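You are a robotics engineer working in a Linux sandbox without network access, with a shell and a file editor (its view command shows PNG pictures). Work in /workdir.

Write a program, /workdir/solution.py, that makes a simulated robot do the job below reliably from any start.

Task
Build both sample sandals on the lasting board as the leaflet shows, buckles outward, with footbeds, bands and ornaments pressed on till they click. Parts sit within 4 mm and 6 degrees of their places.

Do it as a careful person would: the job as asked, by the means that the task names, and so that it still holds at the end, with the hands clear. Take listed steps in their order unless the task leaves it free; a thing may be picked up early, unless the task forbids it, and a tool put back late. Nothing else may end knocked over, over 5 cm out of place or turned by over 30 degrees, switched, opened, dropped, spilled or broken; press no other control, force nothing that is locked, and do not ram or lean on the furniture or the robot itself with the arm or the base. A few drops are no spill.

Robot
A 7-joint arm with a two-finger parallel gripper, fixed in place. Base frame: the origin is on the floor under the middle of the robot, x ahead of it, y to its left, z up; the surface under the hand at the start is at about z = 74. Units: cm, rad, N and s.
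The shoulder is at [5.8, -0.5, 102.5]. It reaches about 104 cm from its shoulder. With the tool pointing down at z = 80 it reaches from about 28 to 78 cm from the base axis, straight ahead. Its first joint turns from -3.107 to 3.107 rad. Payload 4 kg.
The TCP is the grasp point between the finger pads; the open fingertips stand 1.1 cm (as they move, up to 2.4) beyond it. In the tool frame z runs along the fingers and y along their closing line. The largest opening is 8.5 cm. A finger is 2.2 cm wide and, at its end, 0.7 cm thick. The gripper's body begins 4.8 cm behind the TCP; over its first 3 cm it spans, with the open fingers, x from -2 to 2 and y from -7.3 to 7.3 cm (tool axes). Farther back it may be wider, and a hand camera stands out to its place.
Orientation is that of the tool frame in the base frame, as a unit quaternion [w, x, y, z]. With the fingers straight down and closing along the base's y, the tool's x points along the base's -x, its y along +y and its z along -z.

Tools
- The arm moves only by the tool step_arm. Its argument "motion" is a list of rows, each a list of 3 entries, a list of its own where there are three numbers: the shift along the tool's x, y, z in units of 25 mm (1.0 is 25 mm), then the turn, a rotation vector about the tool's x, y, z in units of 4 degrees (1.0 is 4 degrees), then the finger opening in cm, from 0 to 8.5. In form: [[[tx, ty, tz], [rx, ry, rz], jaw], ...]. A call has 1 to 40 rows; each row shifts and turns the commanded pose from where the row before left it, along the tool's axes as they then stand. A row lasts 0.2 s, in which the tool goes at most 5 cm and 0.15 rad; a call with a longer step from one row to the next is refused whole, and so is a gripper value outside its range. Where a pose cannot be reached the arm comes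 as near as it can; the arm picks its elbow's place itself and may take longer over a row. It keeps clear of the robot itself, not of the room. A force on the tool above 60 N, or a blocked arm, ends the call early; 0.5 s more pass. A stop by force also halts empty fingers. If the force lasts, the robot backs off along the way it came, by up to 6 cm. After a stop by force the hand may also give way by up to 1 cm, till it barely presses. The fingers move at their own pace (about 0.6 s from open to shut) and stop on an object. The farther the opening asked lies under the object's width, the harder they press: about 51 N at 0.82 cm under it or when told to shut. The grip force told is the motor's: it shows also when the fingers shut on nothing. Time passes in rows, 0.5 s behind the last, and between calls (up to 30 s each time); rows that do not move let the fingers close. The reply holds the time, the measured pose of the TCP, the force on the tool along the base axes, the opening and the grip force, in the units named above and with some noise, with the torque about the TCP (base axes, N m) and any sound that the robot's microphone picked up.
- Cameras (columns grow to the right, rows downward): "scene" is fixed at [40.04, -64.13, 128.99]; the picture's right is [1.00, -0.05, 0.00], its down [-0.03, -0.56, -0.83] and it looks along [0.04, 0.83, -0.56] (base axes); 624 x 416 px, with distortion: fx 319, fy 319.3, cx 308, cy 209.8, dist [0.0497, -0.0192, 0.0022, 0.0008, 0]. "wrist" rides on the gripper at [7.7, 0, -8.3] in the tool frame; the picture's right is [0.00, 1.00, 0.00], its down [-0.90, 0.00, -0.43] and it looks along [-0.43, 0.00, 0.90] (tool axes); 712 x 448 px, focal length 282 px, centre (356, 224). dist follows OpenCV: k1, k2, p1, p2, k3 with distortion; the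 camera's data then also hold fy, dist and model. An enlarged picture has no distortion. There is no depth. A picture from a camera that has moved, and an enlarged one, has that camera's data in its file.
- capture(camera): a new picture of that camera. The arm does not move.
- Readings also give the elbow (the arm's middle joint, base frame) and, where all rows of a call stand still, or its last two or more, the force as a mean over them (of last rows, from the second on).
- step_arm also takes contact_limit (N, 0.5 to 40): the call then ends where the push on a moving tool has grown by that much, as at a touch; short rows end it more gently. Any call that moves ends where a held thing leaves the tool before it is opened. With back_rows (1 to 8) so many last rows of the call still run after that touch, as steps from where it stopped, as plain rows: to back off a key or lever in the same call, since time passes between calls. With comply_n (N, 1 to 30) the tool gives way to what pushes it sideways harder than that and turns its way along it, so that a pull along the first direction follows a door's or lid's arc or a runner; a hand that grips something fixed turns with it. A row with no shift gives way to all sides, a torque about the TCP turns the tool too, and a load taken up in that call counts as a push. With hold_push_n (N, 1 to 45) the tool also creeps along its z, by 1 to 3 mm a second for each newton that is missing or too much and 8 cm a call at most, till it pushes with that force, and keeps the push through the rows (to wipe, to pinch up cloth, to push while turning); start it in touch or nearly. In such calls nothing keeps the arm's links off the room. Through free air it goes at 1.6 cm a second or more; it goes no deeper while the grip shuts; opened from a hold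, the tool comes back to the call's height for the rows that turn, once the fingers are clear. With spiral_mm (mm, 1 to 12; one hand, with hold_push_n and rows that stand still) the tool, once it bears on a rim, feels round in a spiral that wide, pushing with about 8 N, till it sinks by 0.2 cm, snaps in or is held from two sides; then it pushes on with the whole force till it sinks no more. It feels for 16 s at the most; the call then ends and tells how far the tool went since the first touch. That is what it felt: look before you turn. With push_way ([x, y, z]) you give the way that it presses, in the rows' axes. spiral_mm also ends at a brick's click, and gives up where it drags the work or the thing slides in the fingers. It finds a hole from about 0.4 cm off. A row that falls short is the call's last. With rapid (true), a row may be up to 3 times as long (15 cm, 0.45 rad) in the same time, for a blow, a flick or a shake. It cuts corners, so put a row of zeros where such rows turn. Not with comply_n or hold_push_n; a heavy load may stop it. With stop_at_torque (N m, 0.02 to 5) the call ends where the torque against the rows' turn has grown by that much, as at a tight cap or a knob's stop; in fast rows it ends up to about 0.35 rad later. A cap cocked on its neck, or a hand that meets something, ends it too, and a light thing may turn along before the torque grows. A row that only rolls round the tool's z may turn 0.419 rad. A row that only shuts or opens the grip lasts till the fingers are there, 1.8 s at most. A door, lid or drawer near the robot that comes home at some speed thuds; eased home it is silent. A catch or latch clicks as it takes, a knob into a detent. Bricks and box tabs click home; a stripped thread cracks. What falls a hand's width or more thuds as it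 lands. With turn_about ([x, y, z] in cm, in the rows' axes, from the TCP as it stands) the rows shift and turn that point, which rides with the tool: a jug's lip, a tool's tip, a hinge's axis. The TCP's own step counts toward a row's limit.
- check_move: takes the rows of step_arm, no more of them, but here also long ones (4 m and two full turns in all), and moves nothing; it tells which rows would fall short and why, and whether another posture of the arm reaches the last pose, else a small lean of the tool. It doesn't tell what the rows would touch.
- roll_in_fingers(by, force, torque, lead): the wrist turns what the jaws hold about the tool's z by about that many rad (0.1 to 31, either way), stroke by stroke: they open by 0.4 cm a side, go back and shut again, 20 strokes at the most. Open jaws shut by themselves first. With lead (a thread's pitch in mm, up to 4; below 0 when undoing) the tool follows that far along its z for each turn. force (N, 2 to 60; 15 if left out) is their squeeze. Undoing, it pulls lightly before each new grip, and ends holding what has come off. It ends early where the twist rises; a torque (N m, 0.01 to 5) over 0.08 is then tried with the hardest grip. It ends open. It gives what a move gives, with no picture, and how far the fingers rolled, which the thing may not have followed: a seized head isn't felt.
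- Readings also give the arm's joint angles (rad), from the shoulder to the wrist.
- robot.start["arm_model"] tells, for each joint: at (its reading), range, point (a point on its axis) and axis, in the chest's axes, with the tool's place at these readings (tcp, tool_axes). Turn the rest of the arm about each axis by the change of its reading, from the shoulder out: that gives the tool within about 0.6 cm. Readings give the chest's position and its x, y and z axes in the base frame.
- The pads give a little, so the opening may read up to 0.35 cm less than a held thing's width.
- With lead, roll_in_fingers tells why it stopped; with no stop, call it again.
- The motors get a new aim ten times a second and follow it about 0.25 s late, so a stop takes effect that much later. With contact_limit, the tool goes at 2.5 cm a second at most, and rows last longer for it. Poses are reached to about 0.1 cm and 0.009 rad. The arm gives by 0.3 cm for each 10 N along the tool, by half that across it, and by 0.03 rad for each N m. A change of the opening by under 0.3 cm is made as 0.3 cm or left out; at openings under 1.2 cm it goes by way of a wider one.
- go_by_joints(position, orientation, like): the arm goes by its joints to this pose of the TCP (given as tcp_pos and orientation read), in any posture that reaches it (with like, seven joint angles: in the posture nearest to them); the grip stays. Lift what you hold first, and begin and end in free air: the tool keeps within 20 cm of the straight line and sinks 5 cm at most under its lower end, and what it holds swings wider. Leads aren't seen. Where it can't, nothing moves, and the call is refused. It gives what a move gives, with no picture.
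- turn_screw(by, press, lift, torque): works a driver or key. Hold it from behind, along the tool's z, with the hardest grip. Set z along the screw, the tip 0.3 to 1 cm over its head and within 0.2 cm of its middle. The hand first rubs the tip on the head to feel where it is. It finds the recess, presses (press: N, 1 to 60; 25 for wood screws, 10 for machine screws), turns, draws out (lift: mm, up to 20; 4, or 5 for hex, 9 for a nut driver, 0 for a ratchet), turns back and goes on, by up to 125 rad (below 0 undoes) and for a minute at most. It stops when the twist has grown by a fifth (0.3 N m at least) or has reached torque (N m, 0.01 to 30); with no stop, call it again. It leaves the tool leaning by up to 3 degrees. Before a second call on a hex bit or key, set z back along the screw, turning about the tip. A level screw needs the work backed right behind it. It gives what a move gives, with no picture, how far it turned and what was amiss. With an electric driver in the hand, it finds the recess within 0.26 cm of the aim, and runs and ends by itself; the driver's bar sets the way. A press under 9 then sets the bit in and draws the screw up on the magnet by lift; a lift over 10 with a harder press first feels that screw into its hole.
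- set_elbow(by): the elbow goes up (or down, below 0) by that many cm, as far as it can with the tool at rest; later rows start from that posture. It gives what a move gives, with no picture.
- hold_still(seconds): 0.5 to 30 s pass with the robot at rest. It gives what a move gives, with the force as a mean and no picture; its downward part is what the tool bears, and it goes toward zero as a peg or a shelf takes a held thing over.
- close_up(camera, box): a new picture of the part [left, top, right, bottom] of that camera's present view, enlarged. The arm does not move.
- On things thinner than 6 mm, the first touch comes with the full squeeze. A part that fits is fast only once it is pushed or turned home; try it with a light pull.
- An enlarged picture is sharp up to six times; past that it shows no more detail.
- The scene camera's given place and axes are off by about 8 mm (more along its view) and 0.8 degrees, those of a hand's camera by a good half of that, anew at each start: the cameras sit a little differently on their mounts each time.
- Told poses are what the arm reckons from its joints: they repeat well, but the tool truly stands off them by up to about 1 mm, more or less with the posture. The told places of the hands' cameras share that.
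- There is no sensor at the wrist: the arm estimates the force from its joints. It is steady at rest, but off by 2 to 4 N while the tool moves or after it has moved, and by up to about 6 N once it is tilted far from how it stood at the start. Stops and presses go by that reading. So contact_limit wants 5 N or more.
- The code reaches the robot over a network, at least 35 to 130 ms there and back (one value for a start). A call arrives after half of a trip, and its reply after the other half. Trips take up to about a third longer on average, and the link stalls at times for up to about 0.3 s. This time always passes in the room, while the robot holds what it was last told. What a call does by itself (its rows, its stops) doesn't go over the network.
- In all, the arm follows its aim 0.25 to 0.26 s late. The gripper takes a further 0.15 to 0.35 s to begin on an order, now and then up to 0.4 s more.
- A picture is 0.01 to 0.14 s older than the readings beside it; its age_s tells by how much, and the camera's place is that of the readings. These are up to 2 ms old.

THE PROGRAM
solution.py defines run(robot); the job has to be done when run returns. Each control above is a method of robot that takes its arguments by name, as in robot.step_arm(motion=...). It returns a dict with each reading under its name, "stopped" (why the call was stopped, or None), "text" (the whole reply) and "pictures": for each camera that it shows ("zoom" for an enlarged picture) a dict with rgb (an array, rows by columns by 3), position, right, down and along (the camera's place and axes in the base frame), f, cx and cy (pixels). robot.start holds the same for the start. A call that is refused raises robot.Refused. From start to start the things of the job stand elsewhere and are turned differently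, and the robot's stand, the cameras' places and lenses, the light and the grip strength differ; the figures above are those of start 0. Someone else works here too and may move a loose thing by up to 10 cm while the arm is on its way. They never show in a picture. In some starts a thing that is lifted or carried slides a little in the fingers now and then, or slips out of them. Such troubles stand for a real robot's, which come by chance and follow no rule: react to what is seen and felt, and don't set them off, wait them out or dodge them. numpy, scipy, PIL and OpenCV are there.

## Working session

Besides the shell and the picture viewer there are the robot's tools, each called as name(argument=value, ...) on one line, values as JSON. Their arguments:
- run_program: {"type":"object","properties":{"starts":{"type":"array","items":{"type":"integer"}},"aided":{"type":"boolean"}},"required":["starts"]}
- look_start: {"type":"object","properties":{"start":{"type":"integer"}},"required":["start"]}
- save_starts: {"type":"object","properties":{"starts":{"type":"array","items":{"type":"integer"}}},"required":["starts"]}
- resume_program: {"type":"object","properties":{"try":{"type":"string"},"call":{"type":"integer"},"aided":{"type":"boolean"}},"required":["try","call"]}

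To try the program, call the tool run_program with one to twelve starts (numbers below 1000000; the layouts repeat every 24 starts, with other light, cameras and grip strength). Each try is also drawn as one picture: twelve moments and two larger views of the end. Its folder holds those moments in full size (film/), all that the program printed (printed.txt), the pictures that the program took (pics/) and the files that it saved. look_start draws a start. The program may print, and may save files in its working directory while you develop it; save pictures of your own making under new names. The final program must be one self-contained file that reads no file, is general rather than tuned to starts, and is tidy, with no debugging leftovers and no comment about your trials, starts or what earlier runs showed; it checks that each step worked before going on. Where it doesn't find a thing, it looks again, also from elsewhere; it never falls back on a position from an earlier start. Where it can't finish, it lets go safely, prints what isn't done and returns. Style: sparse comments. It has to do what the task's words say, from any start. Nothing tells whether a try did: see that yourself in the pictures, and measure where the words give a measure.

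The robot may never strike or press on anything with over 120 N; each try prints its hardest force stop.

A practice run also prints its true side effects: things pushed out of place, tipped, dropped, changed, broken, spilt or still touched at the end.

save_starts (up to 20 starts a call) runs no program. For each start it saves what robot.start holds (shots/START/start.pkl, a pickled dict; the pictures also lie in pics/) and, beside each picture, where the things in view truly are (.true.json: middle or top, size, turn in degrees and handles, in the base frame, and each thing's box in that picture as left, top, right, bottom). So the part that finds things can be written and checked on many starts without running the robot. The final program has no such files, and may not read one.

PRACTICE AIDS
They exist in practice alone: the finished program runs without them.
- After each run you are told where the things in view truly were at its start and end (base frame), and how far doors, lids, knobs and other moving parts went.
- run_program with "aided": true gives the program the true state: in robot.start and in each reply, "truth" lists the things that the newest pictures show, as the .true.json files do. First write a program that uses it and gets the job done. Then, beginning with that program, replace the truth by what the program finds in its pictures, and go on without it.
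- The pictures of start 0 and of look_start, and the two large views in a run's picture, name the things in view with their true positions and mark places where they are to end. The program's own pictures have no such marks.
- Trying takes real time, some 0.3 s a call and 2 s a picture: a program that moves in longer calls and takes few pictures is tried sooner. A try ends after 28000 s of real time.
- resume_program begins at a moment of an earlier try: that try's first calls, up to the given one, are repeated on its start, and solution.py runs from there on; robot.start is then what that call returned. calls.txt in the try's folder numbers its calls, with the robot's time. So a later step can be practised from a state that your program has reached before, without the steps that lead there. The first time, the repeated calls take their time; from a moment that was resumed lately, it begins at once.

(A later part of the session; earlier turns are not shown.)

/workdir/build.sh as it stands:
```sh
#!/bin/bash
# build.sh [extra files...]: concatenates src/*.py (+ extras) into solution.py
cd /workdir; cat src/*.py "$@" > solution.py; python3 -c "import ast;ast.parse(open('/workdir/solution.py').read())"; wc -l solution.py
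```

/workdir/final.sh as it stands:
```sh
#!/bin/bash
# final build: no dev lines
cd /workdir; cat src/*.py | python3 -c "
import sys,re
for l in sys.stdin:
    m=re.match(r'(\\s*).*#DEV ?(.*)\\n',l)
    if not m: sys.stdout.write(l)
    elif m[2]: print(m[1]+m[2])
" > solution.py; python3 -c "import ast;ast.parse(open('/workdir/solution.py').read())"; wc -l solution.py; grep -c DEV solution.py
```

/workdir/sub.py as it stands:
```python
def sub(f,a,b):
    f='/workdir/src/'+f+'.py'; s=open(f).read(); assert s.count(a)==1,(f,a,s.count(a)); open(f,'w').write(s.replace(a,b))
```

```bash
cd /workdir; python3 - <<'E'
import ast,builtins,re,collections
s=open('solution.py').read(); t=ast.parse(s)
defs=[n.name for n in ast.walk(t) if isinstance(n,(ast.FunctionDef,ast.ClassDef))]
defs+= [x.id for n in t.body if isinstance(n,ast.Assign) for tg in n.targets for x in ast.walk(tg) if isinstance(x,ast.Name)]
c=collections.Counter(re.findall(r'\w+',s))
print('unused',[d for d in defs if c[d]<2])
stored={n.id for n in ast.walk(t) if isinstance(n,ast.Name) and isinstance(n.ctx,ast.Store)}|{a.arg for n in ast.walk(t) if isinstance(n,ast.arguments) for a in n.args+n.kwonlyargs+[x for x in (n.vararg,n.kwarg) if x]}|set(defs)|{n.name for n in ast.walk(t) if isinstance(n,ast.ExceptHandler)}|{(a.asname or a.name) for n in ast.walk(t) if isinstance(n,(ast.Import,ast.ImportFrom)) for a in n.names}
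print('undefined',{n.id for n in ast.walk(t) if isinstance(n,ast.Name) and isinstance(n.ctx,ast.Load) and n.id not in stored and not hasattr(builtins,n.id)})
for f in ast.walk(t):
    if isinstance(f,ast.FunctionDef):
        st={n.id for n in ast.walk(f) if isinstance(n,ast.Name) and isinstance(n.ctx,ast.Store)}|{a.arg for a in f.args.args}
        ld={n.id for n in ast.walk(f) if isinstance(n,ast.Name) and isinstance(n.ctx,ast.Load)}
        u=st-ld-{'_','self'}
        if u: print(f.name,u)
E
grep -n "^\s*#\|  # " solution.py; tail -18 solution.py; md5sum solution.py; cp solution.py tmp/final_ctx12a.py
```

```text
unused []
undefined set()
75:# ---------------------------------------------------------------- shapes
192:# ---------------------------------------------------------------- seeing
366:# ---------------------------------------------------------------- the parts
367:# Board and soles: x towards the heel, y towards the right sandal. Bands: x along the sole, z from the feet up.
383:# Place on the right footbed (x, y), half width, height and breadth.
508:            # The soft outsole droops and turns when it is held far from its middle.
538:    # A flower is held by one petal on each side, or by two.
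542:        # When it stands on its edge, the fingers have to keep short of the far side.
605:# ---------------------------------------------------------------- the arm
611:GIVE = np.array([0.02, 0.02, 0.06])  # cm for each N
740:# ---------------------------------------------------------------- keeping clear
895:# ---------------------------------------------------------------- taking pictures
938:        # What lies in deep shadow drowns in the grain of a single picture.
941:        # The arm steers by its own reading of the TCP, but the picture tells its axes more finely.
995:# ---------------------------------------------------------------- finding things
996:# Colours are (lightness, greenness, blueness) on a log scale, less those of the table.
1005:PALE = 0.4  # lighter things may be overexposed and show no colour
1071:        self.readings += [self.colours, self.colours * (1, 0.75, 0.7)]  # dim colours come out deeper
1200:    # In hard light a band tints its own shadow.
1221:# ---------------------------------------------------------------- finding a part that has fallen
1277:    # Some of the trials keep to the ways in which the part rests on a level surface.
1335:                # Each view sees it a little elsewhere.
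1339:                # The soles have one outline; only their pegs, holes and slots tell them apart.
1345:# ---------------------------------------------------------------- the bench
1679:# ---------------------------------------------------------------- choosing grasps
1740:    # A part that slips out of the fingers may skid some way, so it is kept from the table's edge.
1876:# ---------------------------------------------------------------- building
2034:        # If it has to be picked up again, other grasps get their turn.
2159:            # Seen at a slant, the outline tells only roughly where along the sole the slots lie.
2197:            # It may only have given way in the fingers.
                    break
        arm.grip(OPEN)


def run(robot):
    builder = Builder(robot)
    try:
        builder.survey()
        for part in builder.parts:
            builder.add(part)
        for part in builder.check():
            print(f'The {part.name} went on, but was not seen to sit right at the end.')
    except Exception as trouble:
        print(f'Stopped: {trouble}.')
    with contextlib.suppress(Trouble, robot.Refused):
        builder.stand_clear()
    missing = [part.name for part in builder.parts if not part.done]
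    print(f"Not done: {', '.join(missing)}." if missing else 'Both sandals are built.')
7aa83ce80dd58faf0b277ad546ef8f65  solution.py
```

```bash
cd /workdir; python3 - <<'E'
from sub import sub
sub('hh_fallen','# Some of the trials keep','# Some of the candidates keep')
E
./final.sh; cp solution.py tmp/final_ctx12a.py; md5sum solution.py
```

```text
2323 solution.py
0
b82f81b8766ebbef1c5aca35070ffd83  solution.py
```

run_program(starts=[1000,1001,1002,1003,1004,1005,1006,1007,1008,1009,1010,1011])

```text
start 1000: the program ran to its end; ended at 1164 s after 624 calls; force stops 0; side effects: none; picture: runs/059_start1000/film.png
truly, at the start (base frame, cm): left outsole middle [65.0, 10.6, 75.1], turned 97.0 degrees; left midsole middle [65.1, 61.4, 74.5], turned 92.0 degrees; right outsole middle [69.5, 45.9, 75.1], turned -87.0 degrees; right midsole middle [63.8, -0.7, 74.5], turned 85.0 degrees; left footbed middle [65.9, -19.1, 74.5], turned 180.0 degrees; toe band middle [37.4, 3.2, 75.0], turned 165.0 degrees; flower ornament middle [48.5, 51.8, 74.5], turned -35.0 degrees; buckle band middle [41.3, 61.5, 75.0], turned 39.0 degrees; instep band middle [54.2, -14.5, 75.1], turned 99.0 degrees; concho ornament middle [50.0, 8.5, 74.5], turned -176.0 degrees; right footbed middle [52.4, 73.9, 74.5], turned 81.0 degrees; toe band middle [50.6, 42.8, 75.0], turned 158.0 degrees; flower ornament middle [47.1, 2.3, 74.5], turned 38.0 degrees; buckle band middle [46.2, -7.5, 75.0], turned -104.0 degrees; instep band middle [28.3, 65.6, 75.1], turned -167.0 degrees; concho ornament middle [55.2, 47.4, 74.5], turned -21.0 degrees
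truly, at the end (base frame, cm): left outsole middle [62.2, 22.8, 76.7], turned 90.0 degrees; left midsole middle [62.2, 22.8, 76.9], turned 89.0 degrees; right outsole middle [62.0, 33.3, 76.7], turned 90.0 degrees; right midsole middle [62.0, 33.4, 76.9], turned 90.0 degrees; left footbed middle [62.2, 22.8, 78.0], turned 90.0 degrees; toe band middle [55.5, 23.1, 79.8], turned 89.0 degrees; flower ornament middle [55.5, 23.1, 81.8], turned -45.0 degrees; buckle band middle [59.4, 22.7, 80.1], turned 89.0 degrees; instep band middle [63.3, 22.7, 80.8], turned -91.0 degrees; concho ornament middle [63.3, 22.7, 83.8], turned -132.0 degrees; right footbed middle [62.0, 33.3, 78.0], turned 90.0 degrees; toe band middle [55.4, 33.2, 79.8], turned 89.0 degrees; flower ornament middle [55.4, 33.2, 81.8], turned -1.0 degrees; buckle band middle [59.3, 33.5, 80.1], turned 89.0 degrees; instep band middle [63.2, 33.5, 80.8], turned 89.0 degrees; concho ornament middle [63.2, 33.5, 83.8], turned -21.0 degrees
left outsole: it has slid in the fingers
left outsole: it has slid in the fingers
right outsole: the fingers missed it
Both sandals are built.

start 1001: the program ran to its end; ended at 1582 s after 781 calls; force stops 0; side effects: none; picture: runs/059_start1001/film.png
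truly, at the start (base frame, cm): left outsole middle [71.3, 5.5, 75.1], turned 91.0 degrees; left midsole middle [70.2, 50.5, 74.5], turned 92.0 degrees; right outsole middle [72.5, 40.3, 75.1], turned -90.0 degrees; right midsole middle [67.9, -5.0, 74.5], turned 85.0 degrees; left footbed middle [66.1, -23.2, 74.5], turned 18.0 degrees; toe band middle [51.7, -1.5, 75.0], turned -148.0 degrees; flower ornament middle [50.1, 31.5, 74.5], turned 119.0 degrees; buckle band middle [35.0, 51.0, 75.0], turned 61.0 degrees; instep band middle [53.8, -22.6, 75.1], turned 60.0 degrees; concho ornament middle [57.0, 5.3, 74.5], turned -144.0 degrees; right footbed middle [64.3, 65.5, 74.5], turned 101.0 degrees; toe band middle [55.7, 42.4, 75.0], turned -175.0 degrees; flower ornament middle [50.9, 24.4, 74.5], turned 106.0 degrees; buckle band middle [42.1, -3.8, 75.0], turned -23.0 degrees; instep band middle [36.4, 66.9, 75.1], turned 23.0 degrees; concho ornament middle [51.8, 52.3, 74.5], turned 140.0 degrees
truly, at the end (base frame, cm): left outsole middle [67.1, 17.7, 76.7], turned 90.0 degrees; left midsole middle [67.2, 17.7, 76.9], turned 90.0 degrees; right outsole middle [67.1, 28.2, 76.7], turned 89.0 degrees; right midsole middle [67.0, 28.2, 76.9], turned 89.0 degrees; left footbed middle [67.1, 17.7, 78.0], turned 90.0 degrees; toe band middle [60.5, 17.9, 79.8], turned 90.0 degrees; flower ornament middle [60.5, 17.9, 81.8], turned 91.0 degrees; buckle band middle [64.3, 17.5, 80.1], turned 90.0 degrees; instep band middle [68.3, 17.5, 80.8], turned -90.0 degrees; concho ornament middle [68.3, 17.5, 83.8], turned -169.0 degrees; right footbed middle [67.1, 28.2, 78.0], turned 90.0 degrees; toe band middle [60.4, 28.0, 79.8], turned 90.0 degrees; flower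 ornament middle [60.4, 28.0, 81.8], turned 90.0 degrees; buckle band middle [64.3, 28.4, 80.1], turned 90.0 degrees; instep band middle [68.3, 28.3, 80.8], turned 89.0 degrees; concho ornament middle [68.3, 28.3, 83.8], turned 104.0 degrees
right outsole: something lies where it was to be put down
right outsole: something lies where it was to be put down
right outsole: something lies where it was to be put down
right outsole: it is not where it was
right outsole: the fingers missed it
right outsole: it cannot be put on as it is held
left midsole: it is not where it was
right toe band: it lies otherwise than was thought
Both sandals are built.

start 1002: the program ran to its end; ended at 981 s after 519 calls; force stops 0; side effects: none; picture: runs/059_start1002/film.png
truly, at the start (base frame, cm): left outsole middle [73.9, 10.7, 75.1], turned 95.0 degrees; left midsole middle [72.8, 55.7, 74.5], turned 91.0 degrees; right outsole middle [73.6, 46.5, 75.1], turned 90.0 degrees; right midsole middle [72.8, 0.4, 74.5], turned 87.0 degrees; left footbed middle [71.5, -21.6, 74.5], turned -45.0 degrees; toe band middle [55.5, 16.6, 76.0], turned 90.0 degrees; flower ornament middle [54.8, 29.2, 74.5], turned 0.0 degrees; buckle band middle [41.6, 60.1, 75.0], turned -43.0 degrees; instep band middle [48.8, 1.8, 75.1], turned 68.0 degrees; concho ornament middle [57.4, -14.7, 74.5], turned -124.0 degrees; right footbed middle [64.3, 69.7, 74.5], turned -72.0 degrees; toe band middle [56.8, 56.4, 75.0], turned 117.0 degrees; flower ornament middle [55.0, 25.0, 74.5], turned 92.0 degrees; buckle band middle [69.9, -7.8, 75.0], turned -172.0 degrees; instep band middle [56.8, 47.8, 75.1], turned -3.0 degrees; concho ornament middle [55.6, 42.4, 74.5], turned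 -176.0 degrees
truly, at the end (base frame, cm): left outsole middle [72.1, 22.7, 76.7], turned 90.0 degrees; left midsole middle [72.1, 22.7, 76.9], turned 90.0 degrees; right outsole middle [72.2, 33.3, 76.7], turned 90.0 degrees; right midsole middle [72.2, 33.4, 76.9], turned 90.0 degrees; left footbed middle [72.1, 22.7, 78.0], turned 90.0 degrees; toe band middle [65.4, 22.9, 79.8], turned 90.0 degrees; flower ornament middle [65.4, 22.9, 81.8], turned -90.0 degrees; buckle band middle [69.3, 22.6, 80.1], turned 90.0 degrees; instep band middle [73.3, 22.6, 80.8], turned 90.0 degrees; concho ornament middle [73.3, 22.6, 83.8], turned -155.0 degrees; right footbed middle [72.2, 33.3, 78.0], turned 90.0 degrees; toe band middle [65.5, 33.1, 79.8], turned 90.0 degrees; flower ornament middle [65.5, 33.1, 81.8], turned 90.0 degrees; buckle band middle [69.4, 33.5, 80.1], turned 90.0 degrees; instep band middle [73.3, 33.5, 80.8], turned 90.0 degrees; concho ornament middle [73.3, 33.5, 83.8], turned 139.0 degrees
Both sandals are built.

start 1003: the program ran to its end; ended at 862 s after 475 calls; force stops 0; side effects: none; picture: runs/059_start1003/film.png
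truly, at the start (base frame, cm): left outsole middle [64.9, 5.7, 75.1], turned 97.0 degrees; left midsole middle [63.9, 51.6, 74.5], turned 90.0 degrees; right outsole middle [65.3, 40.4, 75.1], turned 83.0 degrees; right midsole middle [62.5, -5.5, 74.5], turned 89.0 degrees; left footbed middle [64.0, -15.0, 74.5], turned 89.0 degrees; toe band middle [47.8, 3.5, 76.0], turned 102.0 degrees; flower ornament middle [45.6, 30.5, 74.5], turned -170.0 degrees; buckle band middle [43.8, 54.4, 75.0], turned 103.0 degrees; instep band middle [50.1, -24.9, 75.1], turned 144.0 degrees; concho ornament middle [45.2, 13.6, 74.5], turned 31.0 degrees; right footbed middle [60.1, 68.2, 74.5], turned 35.0 degrees; toe band middle [47.2, 39.6, 75.0], turned -109.0 degrees; buckle band middle [48.8, -6.0, 75.0], turned 93.0 degrees; instep band middle [35.4, 65.4, 75.1], turned -132.0 degrees; concho ornament middle [31.4, 51.6, 74.5], turned 60.0 degrees; leaflet middle [31.6, 23.0, 87.3], turned 90.0 degrees
truly, at the end (base frame, cm): left outsole middle [62.1, 17.9, 76.7], turned 90.0 degrees; left midsole middle [62.2, 17.9, 76.9], turned 90.0 degrees; right outsole middle [62.2, 28.3, 76.7], turned 90.0 degrees; right midsole middle [62.2, 28.4, 76.9], turned 90.0 degrees; left footbed middle [62.1, 17.9, 78.0], turned 90.0 degrees; toe band middle [55.5, 18.1, 79.8], turned 89.0 degrees; flower ornament middle [55.5, 18.1, 81.8], turned 180.0 degrees; buckle band middle [59.4, 17.7, 80.1], turned 89.0 degrees; instep band middle [63.3, 17.7, 80.8], turned 90.0 degrees; concho ornament middle [63.3, 17.7, 83.8], turned -10.0 degrees; right footbed middle [62.2, 28.3, 78.0], turned 90.0 degrees; toe band middle [55.5, 28.1, 79.8], turned -90.0 degrees; flower ornament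 middle [55.5, 28.1, 81.8], turned 90.0 degrees; buckle band middle [59.4, 28.5, 80.1], turned 90.0 degrees; instep band middle [63.3, 28.5, 80.8], turned 90.0 degrees; concho ornament middle [63.3, 28.5, 83.8], turned 51.0 degrees
left midsole: the arm stopped in row 5: the held thing left the tool; the commanded pose is now the measured one
right toe band: the arm stopped on its way: the held thing left the tool; the commanded pose is now the measured one
Both sandals are built.

start 1004: the program ran to its end; ended at 1005 s after 549 calls; force stops 0; side effects: none; picture: runs/059_start1004/film.png
truly, at the start (base frame, cm): left outsole middle [66.3, 9.6, 75.1], turned 94.0 degrees; left midsole middle [62.4, 56.9, 74.5], turned 91.0 degrees; right outsole middle [63.6, 46.5, 75.1], turned 87.0 degrees; right midsole middle [62.9, -2.0, 74.5], turned 92.0 degrees; left footbed middle [73.2, -16.8, 74.5], turned 121.0 degrees; toe band middle [37.8, 0.2, 75.0], turned -25.0 degrees; flower ornament middle [47.0, 0.6, 74.5], turned 171.0 degrees; buckle band middle [38.4, 70.1, 75.0], turned -179.0 degrees; instep band middle [56.9, -11.2, 75.1], turned -165.0 degrees; concho ornament middle [50.1, 11.1, 74.5], turned -101.0 degrees; right footbed middle [63.0, 66.8, 74.5], turned 86.0 degrees; toe band middle [35.6, 57.8, 75.0], turned -11.0 degrees; flower ornament middle [47.9, 55.6, 74.5], turned -107.0 degrees; buckle band middle [50.2, -20.3, 75.0], turned 31.0 degrees; instep band middle [53.2, 77.8, 75.1], turned 126.0 degrees; concho ornament middle [47.1, 43.3, 74.5], turned -128.0 degrees
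truly, at the end (base frame, cm): left outsole middle [62.1, 22.7, 76.7], turned 90.0 degrees; left midsole middle [62.1, 22.8, 76.9], turned 90.0 degrees; right outsole middle [62.1, 33.3, 76.7], turned 90.0 degrees; right midsole middle [62.2, 33.4, 76.9], turned 90.0 degrees; left footbed middle [62.1, 22.7, 78.0], turned 90.0 degrees; toe band middle [55.5, 23.0, 79.8], turned 90.0 degrees; flower ornament middle [55.5, 23.0, 81.8], turned 135.0 degrees; buckle band middle [59.3, 22.6, 80.1], turned 90.0 degrees; instep band middle [63.3, 22.6, 80.8], turned 90.0 degrees; concho ornament middle [63.3, 22.6, 83.8], turned -56.0 degrees; right footbed middle [62.1, 33.3, 78.0], turned 90.0 degrees; toe band middle [55.5, 33.1, 79.8], turned 90.0 degrees; flower ornament middle [55.5, 33.1, 81.8], turned -135.0 degrees; buckle band middle [59.4, 33.5, 80.1], turned 90.0 degrees; instep band middle [63.3, 33.5, 80.8], turned 90.0 degrees; concho ornament middle [63.3, 33.5, 83.8], turned -157.0 degrees
left outsole: it cannot be put on as it is held
left outsole: it is not where it was
Both sandals are built.

start 1005: the program ran to its end; ended at 1172 s after 621 calls; force stops 0; side effects: none; picture: runs/059_start1005/film.png
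truly, at the start (base frame, cm): left outsole middle [73.8, -0.4, 75.1], turned 93.0 degrees; left midsole middle [71.8, 50.1, 74.5], turned 90.0 degrees; right outsole middle [73.0, 35.5, 75.1], turned 88.0 degrees; right midsole middle [72.1, -10.4, 74.5], turned 90.0 degrees; left footbed middle [80.5, -27.3, 74.5], turned -107.0 degrees; toe band middle [57.9, 1.8, 75.0], turned -70.0 degrees; flower ornament middle [55.3, 22.6, 74.5], turned 79.0 degrees; buckle band middle [48.4, 57.9, 75.0], turned 124.0 degrees; instep band middle [58.6, -25.4, 75.1], turned 119.0 degrees; concho ornament middle [55.4, 8.9, 74.5], turned 77.0 degrees; right footbed middle [73.2, 61.8, 74.5], turned -96.0 degrees; toe band middle [57.2, 37.4, 75.0], turned 69.0 degrees; flower ornament middle [55.7, 15.7, 74.5], turned 118.0 degrees; buckle band middle [52.9, -8.1, 75.0], turned -156.0 degrees; instep band middle [47.9, 48.8, 75.1], turned -50.0 degrees; concho ornament middle [55.5, 30.1, 74.5], turned 86.0 degrees
truly, at the end (base frame, cm): left outsole middle [72.0, 12.9, 76.7], turned 90.0 degrees; left midsole middle [72.1, 12.9, 76.9], turned 90.0 degrees; right outsole middle [72.2, 23.3, 76.7], turned 90.0 degrees; right midsole middle [72.2, 23.3, 76.9], turned 90.0 degrees; left footbed middle [72.0, 12.9, 78.0], turned 90.0 degrees; toe band middle [65.4, 13.0, 79.8], turned 90.0 degrees; flower ornament middle [65.4, 13.0, 81.8], turned 46.0 degrees; buckle band middle [69.3, 12.7, 80.1], turned 90.0 degrees; instep band middle [73.2, 12.7, 80.8], turned 90.0 degrees; concho ornament middle [73.2, 12.7, 83.8], turned 157.0 degrees; right footbed middle [72.2, 23.3, 78.0], turned 90.0 degrees; toe band middle [65.5, 23.1, 79.8], turned 90.0 degrees; flower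 ornament middle [65.5, 23.1, 81.8], turned 90.0 degrees; buckle band middle [69.4, 23.5, 80.1], turned 90.0 degrees; instep band middle [73.3, 23.5, 80.8], turned 90.0 degrees; concho ornament middle [73.3, 23.5, 83.8], turned 131.0 degrees
left outsole: it cannot be put on as it is held
left outsole: the arm stopped on its way: the held thing left the tool; the commanded pose is now the measured one
left outsole: it cannot be put on as it is held
left buckle band: the arm stopped in row 5: the held thing left the tool; the commanded pose is now the measured one
Both sandals are built.

start 1006: the program ran to its end; ended at 1142 s after 601 calls; force stops 0; side effects: none; picture: runs/059_start1006/film.png
truly, at the start (base frame, cm): left outsole middle [71.0, 14.6, 75.1], turned 94.0 degrees; left midsole middle [74.6, 60.9, 74.5], turned 83.0 degrees; right outsole middle [68.5, 49.9, 75.1], turned 87.0 degrees; right midsole middle [66.9, 4.3, 74.5], turned 87.0 degrees; left footbed middle [73.2, -13.2, 74.5], turned 24.0 degrees; toe band middle [48.9, 6.8, 75.0], turned -119.0 degrees; flower ornament middle [51.3, 15.6, 74.5], turned -14.0 degrees; buckle band middle [51.5, 65.1, 75.0], turned -74.0 degrees; instep band middle [53.9, -15.1, 75.1], turned 146.0 degrees; concho ornament middle [51.4, 22.1, 74.5], turned 92.0 degrees; right footbed middle [61.6, 74.8, 74.5], turned 92.0 degrees; toe band middle [34.5, 66.8, 75.0], turned 39.0 degrees; flower ornament middle [50.3, 26.6, 74.5], turned 70.0 degrees; buckle band middle [53.7, -6.5, 75.0], turned 12.0 degrees; instep band middle [52.2, 48.8, 75.1], turned 105.0 degrees; concho ornament middle [50.4, 57.3, 74.5], turned 17.0 degrees
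truly, at the end (base frame, cm): left outsole middle [67.2, 27.7, 76.7], turned 90.0 degrees; left midsole middle [67.2, 27.7, 76.9], turned 90.0 degrees; right outsole middle [67.2, 38.3, 76.7], turned 90.0 degrees; right midsole middle [67.1, 38.3, 76.9], turned 90.0 degrees; left footbed middle [67.2, 27.7, 78.0], turned 90.0 degrees; toe band middle [60.5, 28.0, 79.8], turned -90.0 degrees; flower ornament middle [60.5, 28.0, 81.8], turned -45.0 degrees; buckle band middle [64.4, 27.6, 80.1], turned 89.0 degrees; instep band middle [68.4, 27.6, 80.8], turned 90.0 degrees; concho ornament middle [68.4, 27.6, 83.8], turned 47.0 degrees; right footbed middle [67.2, 38.3, 78.0], turned 90.0 degrees; toe band middle [60.5, 38.1, 79.8], turned 90.0 degrees; flower ornament middle [60.5, 38.1, 81.8], turned 45.0 degrees; buckle band middle [64.4, 38.4, 80.1], turned 90.0 degrees; instep band middle [68.3, 38.4, 80.8], turned 89.0 degrees; concho ornament middle [68.3, 38.4, 83.8], turned 17.0 degrees
right outsole: it cannot be put on as it is held
right midsole: the arm stopped on its way: the held thing left the tool; the commanded pose is now the measured one
right instep band: it has slid in the fingers
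left toe band: the arm stopped in row 5: the held thing left the tool; the commanded pose is now the measured one
right toe band: the arm stopped in row 5: the held thing left the tool; the commanded pose is now the measured one
Both sandals are built.

start 1007: the program ran to its end; ended at 779 s after 415 calls; force stops 0; side effects: none; picture: runs/059_start1007/film.png
truly, at the start (base frame, cm): left outsole middle [63.0, 0.5, 75.1], turned 92.0 degrees; left midsole middle [69.1, 45.9, 74.5], turned 98.0 degrees; right outsole middle [64.2, 34.5, 75.1], turned 88.0 degrees; right midsole middle [64.6, -9.2, 74.5], turned 91.0 degrees; left footbed middle [57.0, -27.9, 74.5], turned -10.0 degrees; toe band middle [45.7, -8.4, 75.0], turned 136.0 degrees; flower ornament middle [46.0, -0.3, 74.5], turned 44.0 degrees; buckle band middle [27.1, 47.0, 75.0], turned -5.0 degrees; instep band middle [47.1, -17.9, 75.1], turned -9.0 degrees; concho ornament middle [45.3, 5.9, 74.5], turned 113.0 degrees; right footbed middle [62.1, 64.3, 74.5], turned 14.0 degrees; toe band middle [38.9, 45.1, 75.0], turned -180.0 degrees; flower ornament middle [45.5, 17.0, 74.5], turned 113.0 degrees; buckle band middle [29.2, -8.2, 75.0], turned -136.0 degrees; instep band middle [46.8, 42.8, 75.1], turned 175.0 degrees; concho ornament middle [45.5, 29.7, 74.5], turned 81.0 degrees
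truly, at the end (base frame, cm): left outsole middle [62.1, 12.8, 76.7], turned 90.0 degrees; left midsole middle [62.1, 12.8, 76.9], turned 90.0 degrees; right outsole middle [62.0, 23.3, 76.7], turned 90.0 degrees; right midsole middle [62.0, 23.3, 76.9], turned 90.0 degrees; left footbed middle [62.1, 12.8, 78.0], turned 90.0 degrees; toe band middle [45.7, -8.4, 75.0], turned 136.0 degrees; flower ornament middle [46.0, -0.3, 74.5], turned 44.0 degrees; buckle band middle [59.4, 12.6, 80.1], turned 90.0 degrees; instep band middle [63.3, 12.6, 80.8], turned 90.0 degrees; concho ornament middle [45.3, 5.9, 74.5], turned 113.0 degrees; right footbed middle [62.0, 23.3, 78.0], turned 89.0 degrees; toe band middle [38.9, 45.1, 75.0], turned -180.0 degrees; flower ornament middle [45.5, 17.0, 74.5], turned 113.0 degrees; buckle band middle [30.1, -8.0, 75.0], turned -120.0 degrees; instep band middle [63.2, 23.4, 80.8], turned 89.0 degrees; concho ornament middle [45.5, 29.7, 74.5], turned 81.0 degrees
left midsole: the arm stopped on its way: the held thing left the tool; the commanded pose is now the measured one
left midsole: the arm stopped in row 5: the held thing left the tool; the commanded pose is now the measured one
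right buckle band: the arm stopped in row 5: the held thing left the tool; the commanded pose is now the measured one
right buckle band: there is no free way for the arm
right buckle band: there is no free way for the arm
right buckle band: there is no free way for the arm
right buckle band: there is no free way for the arm
right buckle band: there is no free way for the arm
right buckle band: there is no free way for the arm
right buckle band: there is no free way for the arm
right buckle band: there is no free way for the arm
right buckle band: there is no free way for the arm
right buckle band: there is no free way for the arm
right buckle band: there is no free way for the arm
right buckle band: there is no free way for the arm
right buckle band: there is no free way for the arm
right buckle band: there is no free way for the arm
Stopped: the right buckle band would not go on.
Not done: right buckle band, left toe band, right toe band, left concho, right concho, left flower, right flower.

start 1008: the program ran to its end; ended at 909 s after 503 calls; force stops 0; side effects: none; picture: runs/059_start1008/film.png
truly, at the start (base frame, cm): left outsole middle [63.0, 10.5, 75.1], turned 92.0 degrees; left midsole middle [72.7, 58.9, 74.5], turned 88.0 degrees; right outsole middle [62.1, 45.8, 75.1], turned 93.0 degrees; right midsole middle [70.6, 0.4, 74.5], turned 90.0 degrees; left footbed middle [62.9, -18.4, 74.5], turned -37.0 degrees; toe band middle [47.1, 7.7, 75.0], turned 7.0 degrees; flower ornament middle [46.6, 44.9, 74.5], turned -92.0 degrees; buckle band middle [41.3, 54.1, 75.0], turned -56.0 degrees; instep band middle [36.6, 1.7, 75.1], turned 54.0 degrees; concho ornament middle [46.0, 15.3, 74.5], turned 112.0 degrees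; right footbed middle [61.8, 74.9, 74.5], turned 46.0 degrees; toe band middle [43.9, 73.1, 75.0], turned 171.0 degrees; flower ornament middle [45.0, 28.5, 74.5], turned 168.0 degrees; buckle band middle [51.4, -0.9, 75.0], turned -91.0 degrees; instep band middle [46.4, 66.1, 75.1], turned 105.0 degrees; concho ornament middle [50.8, 53.7, 74.5], turned -17.0 degrees
truly, at the end (base frame, cm): left outsole middle [62.1, 22.8, 76.7], turned 90.0 degrees; left midsole middle [62.2, 22.8, 76.9], turned 90.0 degrees; right outsole middle [62.1, 33.2, 76.7], turned 90.0 degrees; right midsole middle [62.2, 33.2, 76.9], turned 89.0 degrees; left footbed middle [62.1, 22.8, 78.0], turned 90.0 degrees; toe band middle [55.5, 23.0, 79.8], turned 90.0 degrees; flower ornament middle [55.5, 23.0, 81.8], turned -90.0 degrees; buckle band middle [59.4, 22.7, 80.1], turned 90.0 degrees; instep band middle [63.3, 22.7, 80.8], turned 90.0 degrees; concho ornament middle [63.3, 22.7, 83.8], turned 97.0 degrees; right footbed middle [62.1, 33.2, 78.0], turned 90.0 degrees; toe band middle [55.5, 33.0, 79.8], turned 90.0 degrees; flower ornament middle [55.5, 33.0, 81.8], turned 135.0 degrees; buckle band middle [59.4, 33.4, 80.1], turned 90.0 degrees; instep band middle [63.3, 33.4, 80.8], turned 90.0 degrees; concho ornament middle [63.3, 33.4, 83.8], turned -68.0 degrees
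Both sandals are built.

start 1009: the program ran to its end; ended at 1169 s after 598 calls; force stops 0; side effects: none; picture: runs/059_start1009/film.png
truly, at the start (base frame, cm): left outsole middle [68.3, -4.7, 75.1], turned 91.0 degrees; left midsole middle [70.6, 40.9, 74.5], turned -96.0 degrees; right outsole middle [70.0, 30.0, 75.1], turned 92.0 degrees; right midsole middle [66.8, -16.8, 74.5], turned 85.0 degrees; left footbed middle [71.2, -31.2, 74.5], turned 103.0 degrees; toe band middle [53.2, -3.9, 76.0], turned 121.0 degrees; flower ornament middle [39.5, 41.1, 74.5], turned -6.0 degrees; buckle band middle [51.2, 60.5, 75.0], turned -168.0 degrees; instep band middle [69.9, -38.0, 75.2], turned -172.0 degrees; concho ornament middle [41.5, -14.4, 74.5], turned 82.0 degrees; right footbed middle [75.6, 60.5, 74.5], turned 99.0 degrees; toe band middle [51.7, 45.7, 75.0], turned 84.0 degrees; flower ornament middle [50.0, 23.0, 74.5], turned 124.0 degrees; buckle band middle [48.5, -12.9, 75.0], turned -40.0 degrees; instep band middle [39.7, 52.0, 75.1], turned 145.0 degrees; concho ornament middle [53.6, 33.1, 74.5], turned 84.0 degrees
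truly, at the end (base frame, cm): left outsole middle [67.1, 7.9, 76.7], turned 90.0 degrees; left midsole middle [67.1, 7.9, 76.9], turned 90.0 degrees; right outsole middle [67.1, 18.3, 76.7], turned 89.0 degrees; right midsole middle [67.1, 18.3, 76.9], turned 89.0 degrees; left footbed middle [67.1, 7.9, 78.0], turned 90.0 degrees; toe band middle [60.5, 8.1, 79.8], turned 90.0 degrees; flower ornament middle [60.5, 8.1, 81.8], turned -45.0 degrees; buckle band middle [64.4, 7.7, 80.1], turned 90.0 degrees; instep band middle [68.3, 7.7, 80.8], turned -91.0 degrees; concho ornament middle [68.3, 7.7, 83.8], turned 131.0 degrees; right footbed middle [67.1, 18.3, 78.0], turned 89.0 degrees; toe band middle [60.5, 18.2, 79.8], turned -91.0 degrees; flower ornament middle [60.5, 18.2, 81.8], turned 89.0 degrees; buckle band middle [64.3, 18.5, 80.1], turned 89.0 degrees; instep band middle [68.3, 18.5, 80.8], turned 89.0 degrees; concho ornament middle [68.3, 18.5, 83.8], turned 53.0 degrees
left instep band: the arm stopped on its way: the held thing left the tool; the commanded pose is now the measured one
right toe band: the arm stopped in row 5: the held thing left the tool; the commanded pose is now the measured one
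right toe band: the arm stopped on its way: the held thing left the tool; the commanded pose is now the measured one
right toe band: the arm stopped on its way: the held thing left the tool; the commanded pose is now the measured one
Both sandals are built.

start 1010: the program ran to its end; ended at 899 s after 497 calls; force stops 0; side effects: none; picture: runs/059_start1010/film.png
truly, at the start (base frame, cm): left outsole middle [64.9, 4.9, 75.1], turned 85.0 degrees; left midsole middle [59.8, 53.3, 74.5], turned 82.0 degrees; right outsole middle [65.6, 40.5, 75.1], turned 90.0 degrees; right midsole middle [63.4, -7.0, 74.5], turned 88.0 degrees; left footbed middle [76.8, -23.1, 74.5], turned -119.0 degrees; toe band middle [45.2, 6.0, 76.0], turned 87.0 degrees; flower ornament middle [46.5, 23.7, 74.5], turned 94.0 degrees; buckle band middle [37.9, 61.7, 75.0], turned 141.0 degrees; instep band middle [50.9, -19.8, 75.1], turned -137.0 degrees; concho ornament middle [50.2, 6.6, 74.5], turned 87.0 degrees; right footbed middle [56.1, 67.1, 74.5], turned -105.0 degrees; toe band middle [42.3, 50.5, 75.0], turned -12.0 degrees; flower ornament middle [36.6, -3.9, 74.5], turned -28.0 degrees; buckle band middle [47.7, -9.2, 75.0], turned -74.0 degrees; instep band middle [28.7, 56.1, 75.1], turned 83.0 degrees; concho ornament middle [48.0, 39.7, 74.5], turned 18.0 degrees
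truly, at the end (base frame, cm): left outsole middle [62.1, 17.9, 76.7], turned 90.0 degrees; left midsole middle [62.2, 17.9, 76.9], turned 90.0 degrees; right outsole middle [62.0, 28.3, 76.7], turned 89.0 degrees; right midsole middle [62.0, 28.3, 76.9], turned 89.0 degrees; left footbed middle [62.1, 17.9, 78.0], turned 90.0 degrees; toe band middle [55.5, 18.1, 79.8], turned 90.0 degrees; flower ornament middle [55.5, 18.1, 81.8], turned 90.0 degrees; buckle band middle [59.4, 17.7, 80.1], turned 90.0 degrees; instep band middle [63.3, 17.7, 80.8], turned 90.0 degrees; concho ornament middle [63.3, 17.7, 83.8], turned 72.0 degrees; right footbed middle [62.0, 28.3, 78.0], turned 89.0 degrees; toe band middle [55.4, 28.1, 79.8], turned 89.0 degrees; flower ornament middle [55.4, 28.1, 81.8], turned 45.0 degrees; buckle band middle [59.2, 28.4, 80.1], turned 89.0 degrees; instep band middle [63.2, 28.4, 80.8], turned 89.0 degrees; concho ornament middle [63.2, 28.4, 83.8], turned -13.0 degrees
left midsole: the fingers came down on something
Both sandals are built.

start 1011: the program ran to its end; ended at 865 s after 467 calls; force stops 0; side effects: none; picture: runs/059_start1011/film.png
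truly, at the start (base frame, cm): left outsole middle [9.2, -60.5, 75.1], turned 2.0 degrees; left midsole middle [59.2, -60.8, 74.5], turned -16.0 degrees; right outsole middle [44.8, -59.2, 75.1], turned -1.0 degrees; right midsole middle [-0.5, -57.5, 74.5], turned -2.0 degrees; left footbed middle [-12.6, -67.2, 74.5], turned 16.0 degrees; toe band middle [12.3, -44.7, 76.0], turned -24.0 degrees; flower ornament middle [54.5, -32.8, 74.5], turned 2.0 degrees; buckle band middle [56.6, -42.5, 75.0], turned -51.0 degrees; instep band middle [-17.2, -43.3, 75.1], turned -145.0 degrees; concho ornament middle [18.8, -39.7, 74.5], turned 167.0 degrees; right footbed middle [74.2, -56.0, 74.5], turned 179.0 degrees; toe band middle [67.5, -37.4, 75.0], turned -104.0 degrees; flower ornament middle [2.0, -40.5, 74.5], turned 119.0 degrees; buckle band middle [-4.7, -41.4, 75.0], turned 1.0 degrees; instep band middle [76.3, -34.7, 75.1], turned -83.0 degrees; concho ornament middle [48.6, -39.5, 74.5], turned -33.0 degrees
truly, at the end (base frame, cm): left outsole middle [22.6, -57.0, 76.7], turned 0.0 degrees; left midsole middle [22.7, -57.0, 76.9], turned 0.0 degrees; right outsole middle [33.3, -57.1, 76.7], turned -1.0 degrees; right midsole middle [33.3, -57.1, 76.9], turned -1.0 degrees; left footbed middle [22.6, -57.0, 78.0], turned 0.0 degrees; toe band middle [22.9, -50.4, 79.8], turned 0.0 degrees; flower ornament middle [22.9, -50.4, 81.8], turned -90.0 degrees; buckle band middle [22.5, -54.3, 80.1], turned 0.0 degrees; instep band middle [22.5, -58.2, 80.8], turned 180.0 degrees; concho ornament middle [22.5, -58.2, 83.8], turned -159.0 degrees; right footbed middle [33.3, -57.1, 78.0], turned -1.0 degrees; toe band middle [33.1, -50.5, 79.8], turned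 -1.0 degrees; flower ornament middle [33.1, -50.5, 81.8], turned -1.0 degrees; buckle band middle [33.5, -54.4, 80.1], turned -1.0 degrees; instep band middle [33.4, -58.3, 80.8], turned -1.0 degrees; concho ornament middle [33.4, -58.3, 83.8], turned -35.0 degrees
left instep band: the arm stopped on its way: the held thing left the tool; the commanded pose is now the measured one
Both sandals are built.
```

```bash
cd /workdir; ls runs/059_start1007 runs/059_start1007/film; tail -60 runs/059_start1007/calls.txt | cut -c1-220
```

```text
runs/059_start1007:
calls.txt
film
film.png
pics
printed.txt
solution.py

runs/059_start1007/film:
00_0s.png
01_30s.png
02_77s.png
03_120s.png
04_153s.png
05_191s.png
06_240s.png
07_302s.png
08_377s.png
09_522s.png
10_652s.png
11_779s.png
355 644.3 s close_up
356 647.8 s go_by_joints
357 647.9 s close_up
358 651.5 s step_arm
359 653.0 s go_by_joints
360 653.1 s close_up
361 654.0 s step_arm
362 657.4 s step_arm
363 660.3 s step_arm
364 661.0 s step_arm
365 662.4 s step_arm
366 664.6 s step_arm
367 669.9 s go_by_joints
368 669.9 s close_up
369 672.2 s go_by_joints
370 674.4 s go_by_joints
371 674.5 s close_up
372 679.0 s go_by_joints
373 679.0 s close_up
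374 682.0 s go_by_joints
375 682.1 s close_up
376 684.1 s go_by_joints
377 684.1 s close_up
378 685.7 s go_by_joints
379 685.8 s close_up
380 687.7 s go_by_joints
381 687.8 s close_up
382 690.2 s go_by_joints
383 690.3 s close_up
384 706.1 s step_arm
385 709.2 s go_by_joints
386 709.2 s close_up
387 710.2 s step_arm
388 713.5 s step_arm
389 716.5 s step_arm
390 717.2 s step_arm
391 718.6 s step_arm
392 720.5 s step_arm
393 722.4 s go_by_joints
394 728.1 s go_by_joints
395 728.2 s close_up
396 731.9 s go_by_joints
397 731.9 s close_up
398 735.0 s go_by_joints
399 737.5 s go_by_joints
400 737.6 s close_up
401 741.5 s step_arm
402 745.3 s go_by_joints
403 745.3 s close_up
404 746.2 s step_arm
405 749.6 s step_arm
406 751.4 s step_arm
407 752.9 s step_arm
408 753.9 s step_arm
409 755.7 s step_arm
410 772.5 s step_arm
411 774.1 s step_arm
412 775.5 s step_arm
413 777.4 s step_arm
414 779.4 s step_arm
```

View /workdir/runs/059_start1007/film.png

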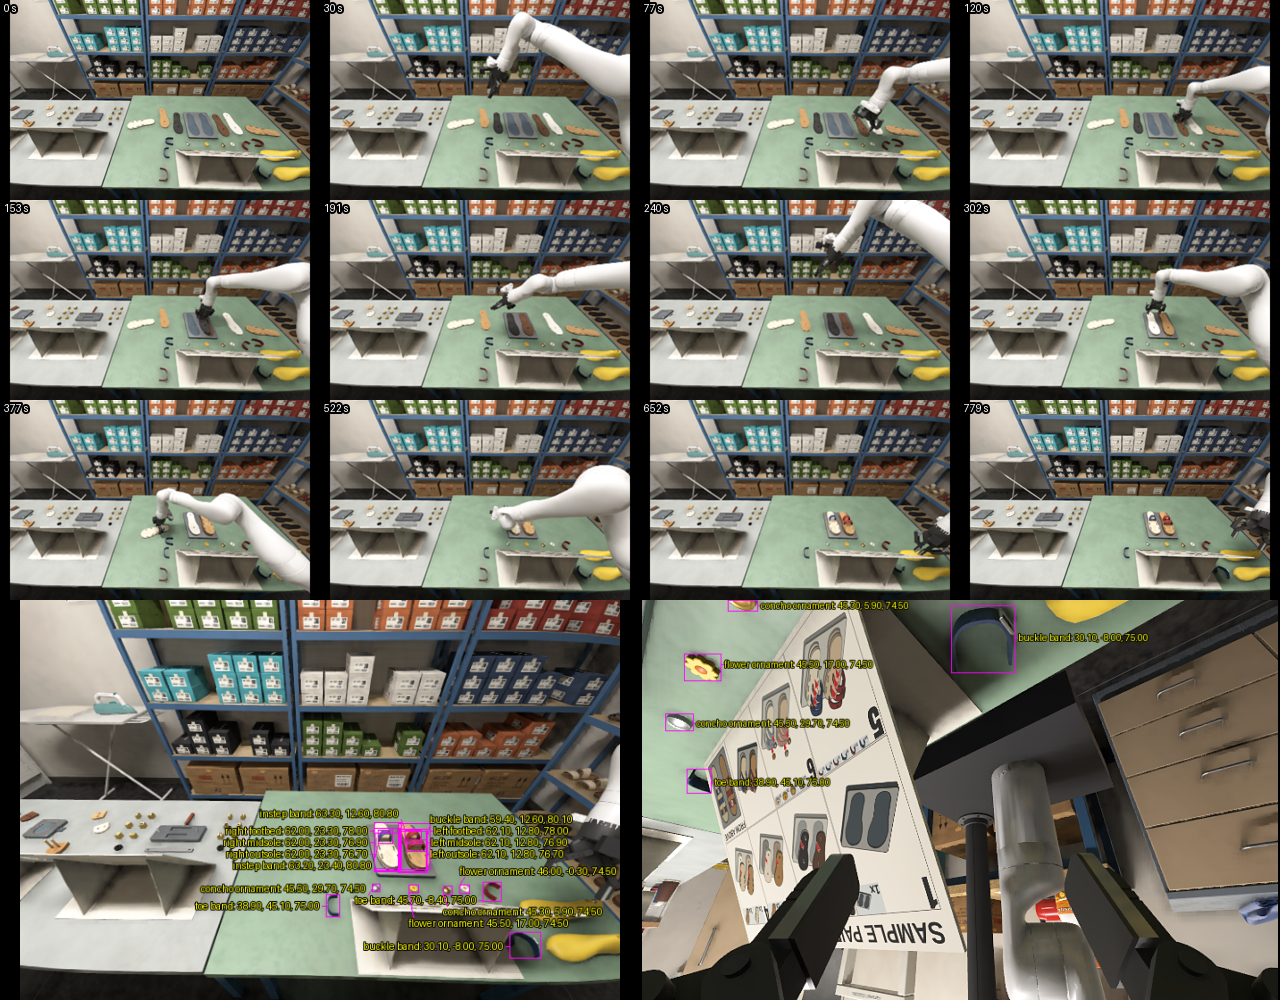

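```bash
cd /workdir; ./build.sh tmp/dbg.py; cat tmp/dbg.py; cat resume.py
```

```text
2404 solution.py


import pickle, base64, time as _time
VIEWS, CALLS, LAST, LOG = [], [0], [0], open('log.txt', 'w')
def log(*a):
    print(f'[{CALLS[0]}]', *a, file=LOG, flush=True)
def show(T):
    return 'None' if T is None else f'({T[0,3]:.2f},{T[1,3]:.2f},{T[2,3]:.2f} y{np.degrees(heading(T[:,1])):.1f} t{np.degrees(np.arccos(np.clip(T[2,2],-1,1))):.1f})'
def tw(T):
    v = untwist(T); return '[%.2f %.2f %.2f | %.1f %.1f %.1f]' % (*v[:3], *np.degrees(v[3:]))
class Proxy:
    def __init__(s, robot):
        s.r, s.start, s.Refused = robot, robot.start, robot.Refused
    def __getattr__(s, name):
        def call(**k):
            if name == 'go_by_joints': log('    swing', np.round(LAST[0], 2).tolist(), '->', np.round(k['like'], 2).tolist(), np.round(k['position'], 1).tolist())
            try: out = getattr(s.r, name)(**k)
            except s.r.Refused as e:
                log(name, 'REFUSED', e); raise
            CALLS[0] += 1
            LAST[0] = out.get('joint angles', LAST[0])
            if name in ('step_arm', 'hold_still') or out['stopped']:
                extra = [l for l in out['text'].split('\n') if l.split(':')[0] not in ('time','tcp_pos','orientation','contact_force','moment','finger_gap','finger_force','joint angles','elbow','chest position','chest axes')]
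                log('   ', name, len(k.get('motion', [])), {a: (np.round(b, 2).tolist()) for a, b in k.items() if a not in ('motion','like','position','orientation')} or '', out['tcp_pos'], 'F', out['contact_force'], 'gap', out['finger_gap'], out['finger_force'], out['stopped'] or '', *extra)
            return out
        return call
_look = Eyes.look
def look(self, points=None):
    v = _look(self, points); v.call = CALLS[0]; log('view', len(VIEWS)); VIEWS.append(dict(v.__dict__, rgb=v.rgb.round().astype(np.uint8) if v.grain==1 else v.rgb.astype(np.float16))); return v
Eyes.look = look
def brief(b):
    return dict(board=b.board, leaflet=b.leaflet, table=b.table, edge=b.edge, lasts=b.lasts, camera=b.camera, correction=b.eyes.correction, mount=b.eyes.mount,
                poses=[p.pose for p in b.parts], done=[p.done for p in b.parts], joints=b.arm.joints, aim=b.arm.aim, jaw=b.arm.jaw, call=CALLS[0])
def dump(b, name='state.pkl'):
    pickle.dump(dict(brief(b), views=VIEWS), open(name, 'wb'))
CKS = {}
def checkpoint(b, why=''):
    CKS[CALLS[0]] = pickle.dumps(brief(b)); pickle.dump(CKS, open('cks.pkl', 'wb')); log('CHECKPOINT', why)
def begin(robot, cls):
    r = Proxy(robot)
    if 'RESUME' not in globals(): return cls(r)
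    d = min((pickle.loads(base64.b64decode(x)) for x in RESUME), key=lambda d: np.abs(d['joints'] - robot.start['joint angles']).max()); CALLS[0] = d['call']
    r.start = dict(r.hold_still(seconds=0.5), pictures=r.capture(camera='wrist')['pictures']); r.start['pictures']['scene'] = dict(r.capture(camera='scene')['pictures']['scene'], position=d['camera'])
    b = cls(r)
    for k in 'board leaflet table edge lasts'.split(): setattr(b, k, d[k])
    b.eyes.correction, b.eyes.mount, b.arm.aim, b.arm.jaw = d['correction'], d['mount'], d['aim'], d['jaw']
    for p, T, dn in zip(b.parts, d['poses'], d['done']): p.pose, p.done, p.upset = T, dn, T is None
    return b
import sys,pickle,glob,base64
# resume.py RUN CALL [RUN CALL ...] -> tmp/res.py
out=[]
for run,call in zip(sys.argv[1::2],sys.argv[2::2]):
    c=pickle.load(open(sorted(glob.glob(f'/workdir/runs/{run}*/cks.pkl'),key=len)[0],'rb')); out.append(base64.b64encode(c[int(call)]))
open('/workdir/tmp/res.py','w').write(f'\nRESUME = {out!r}\n')
```

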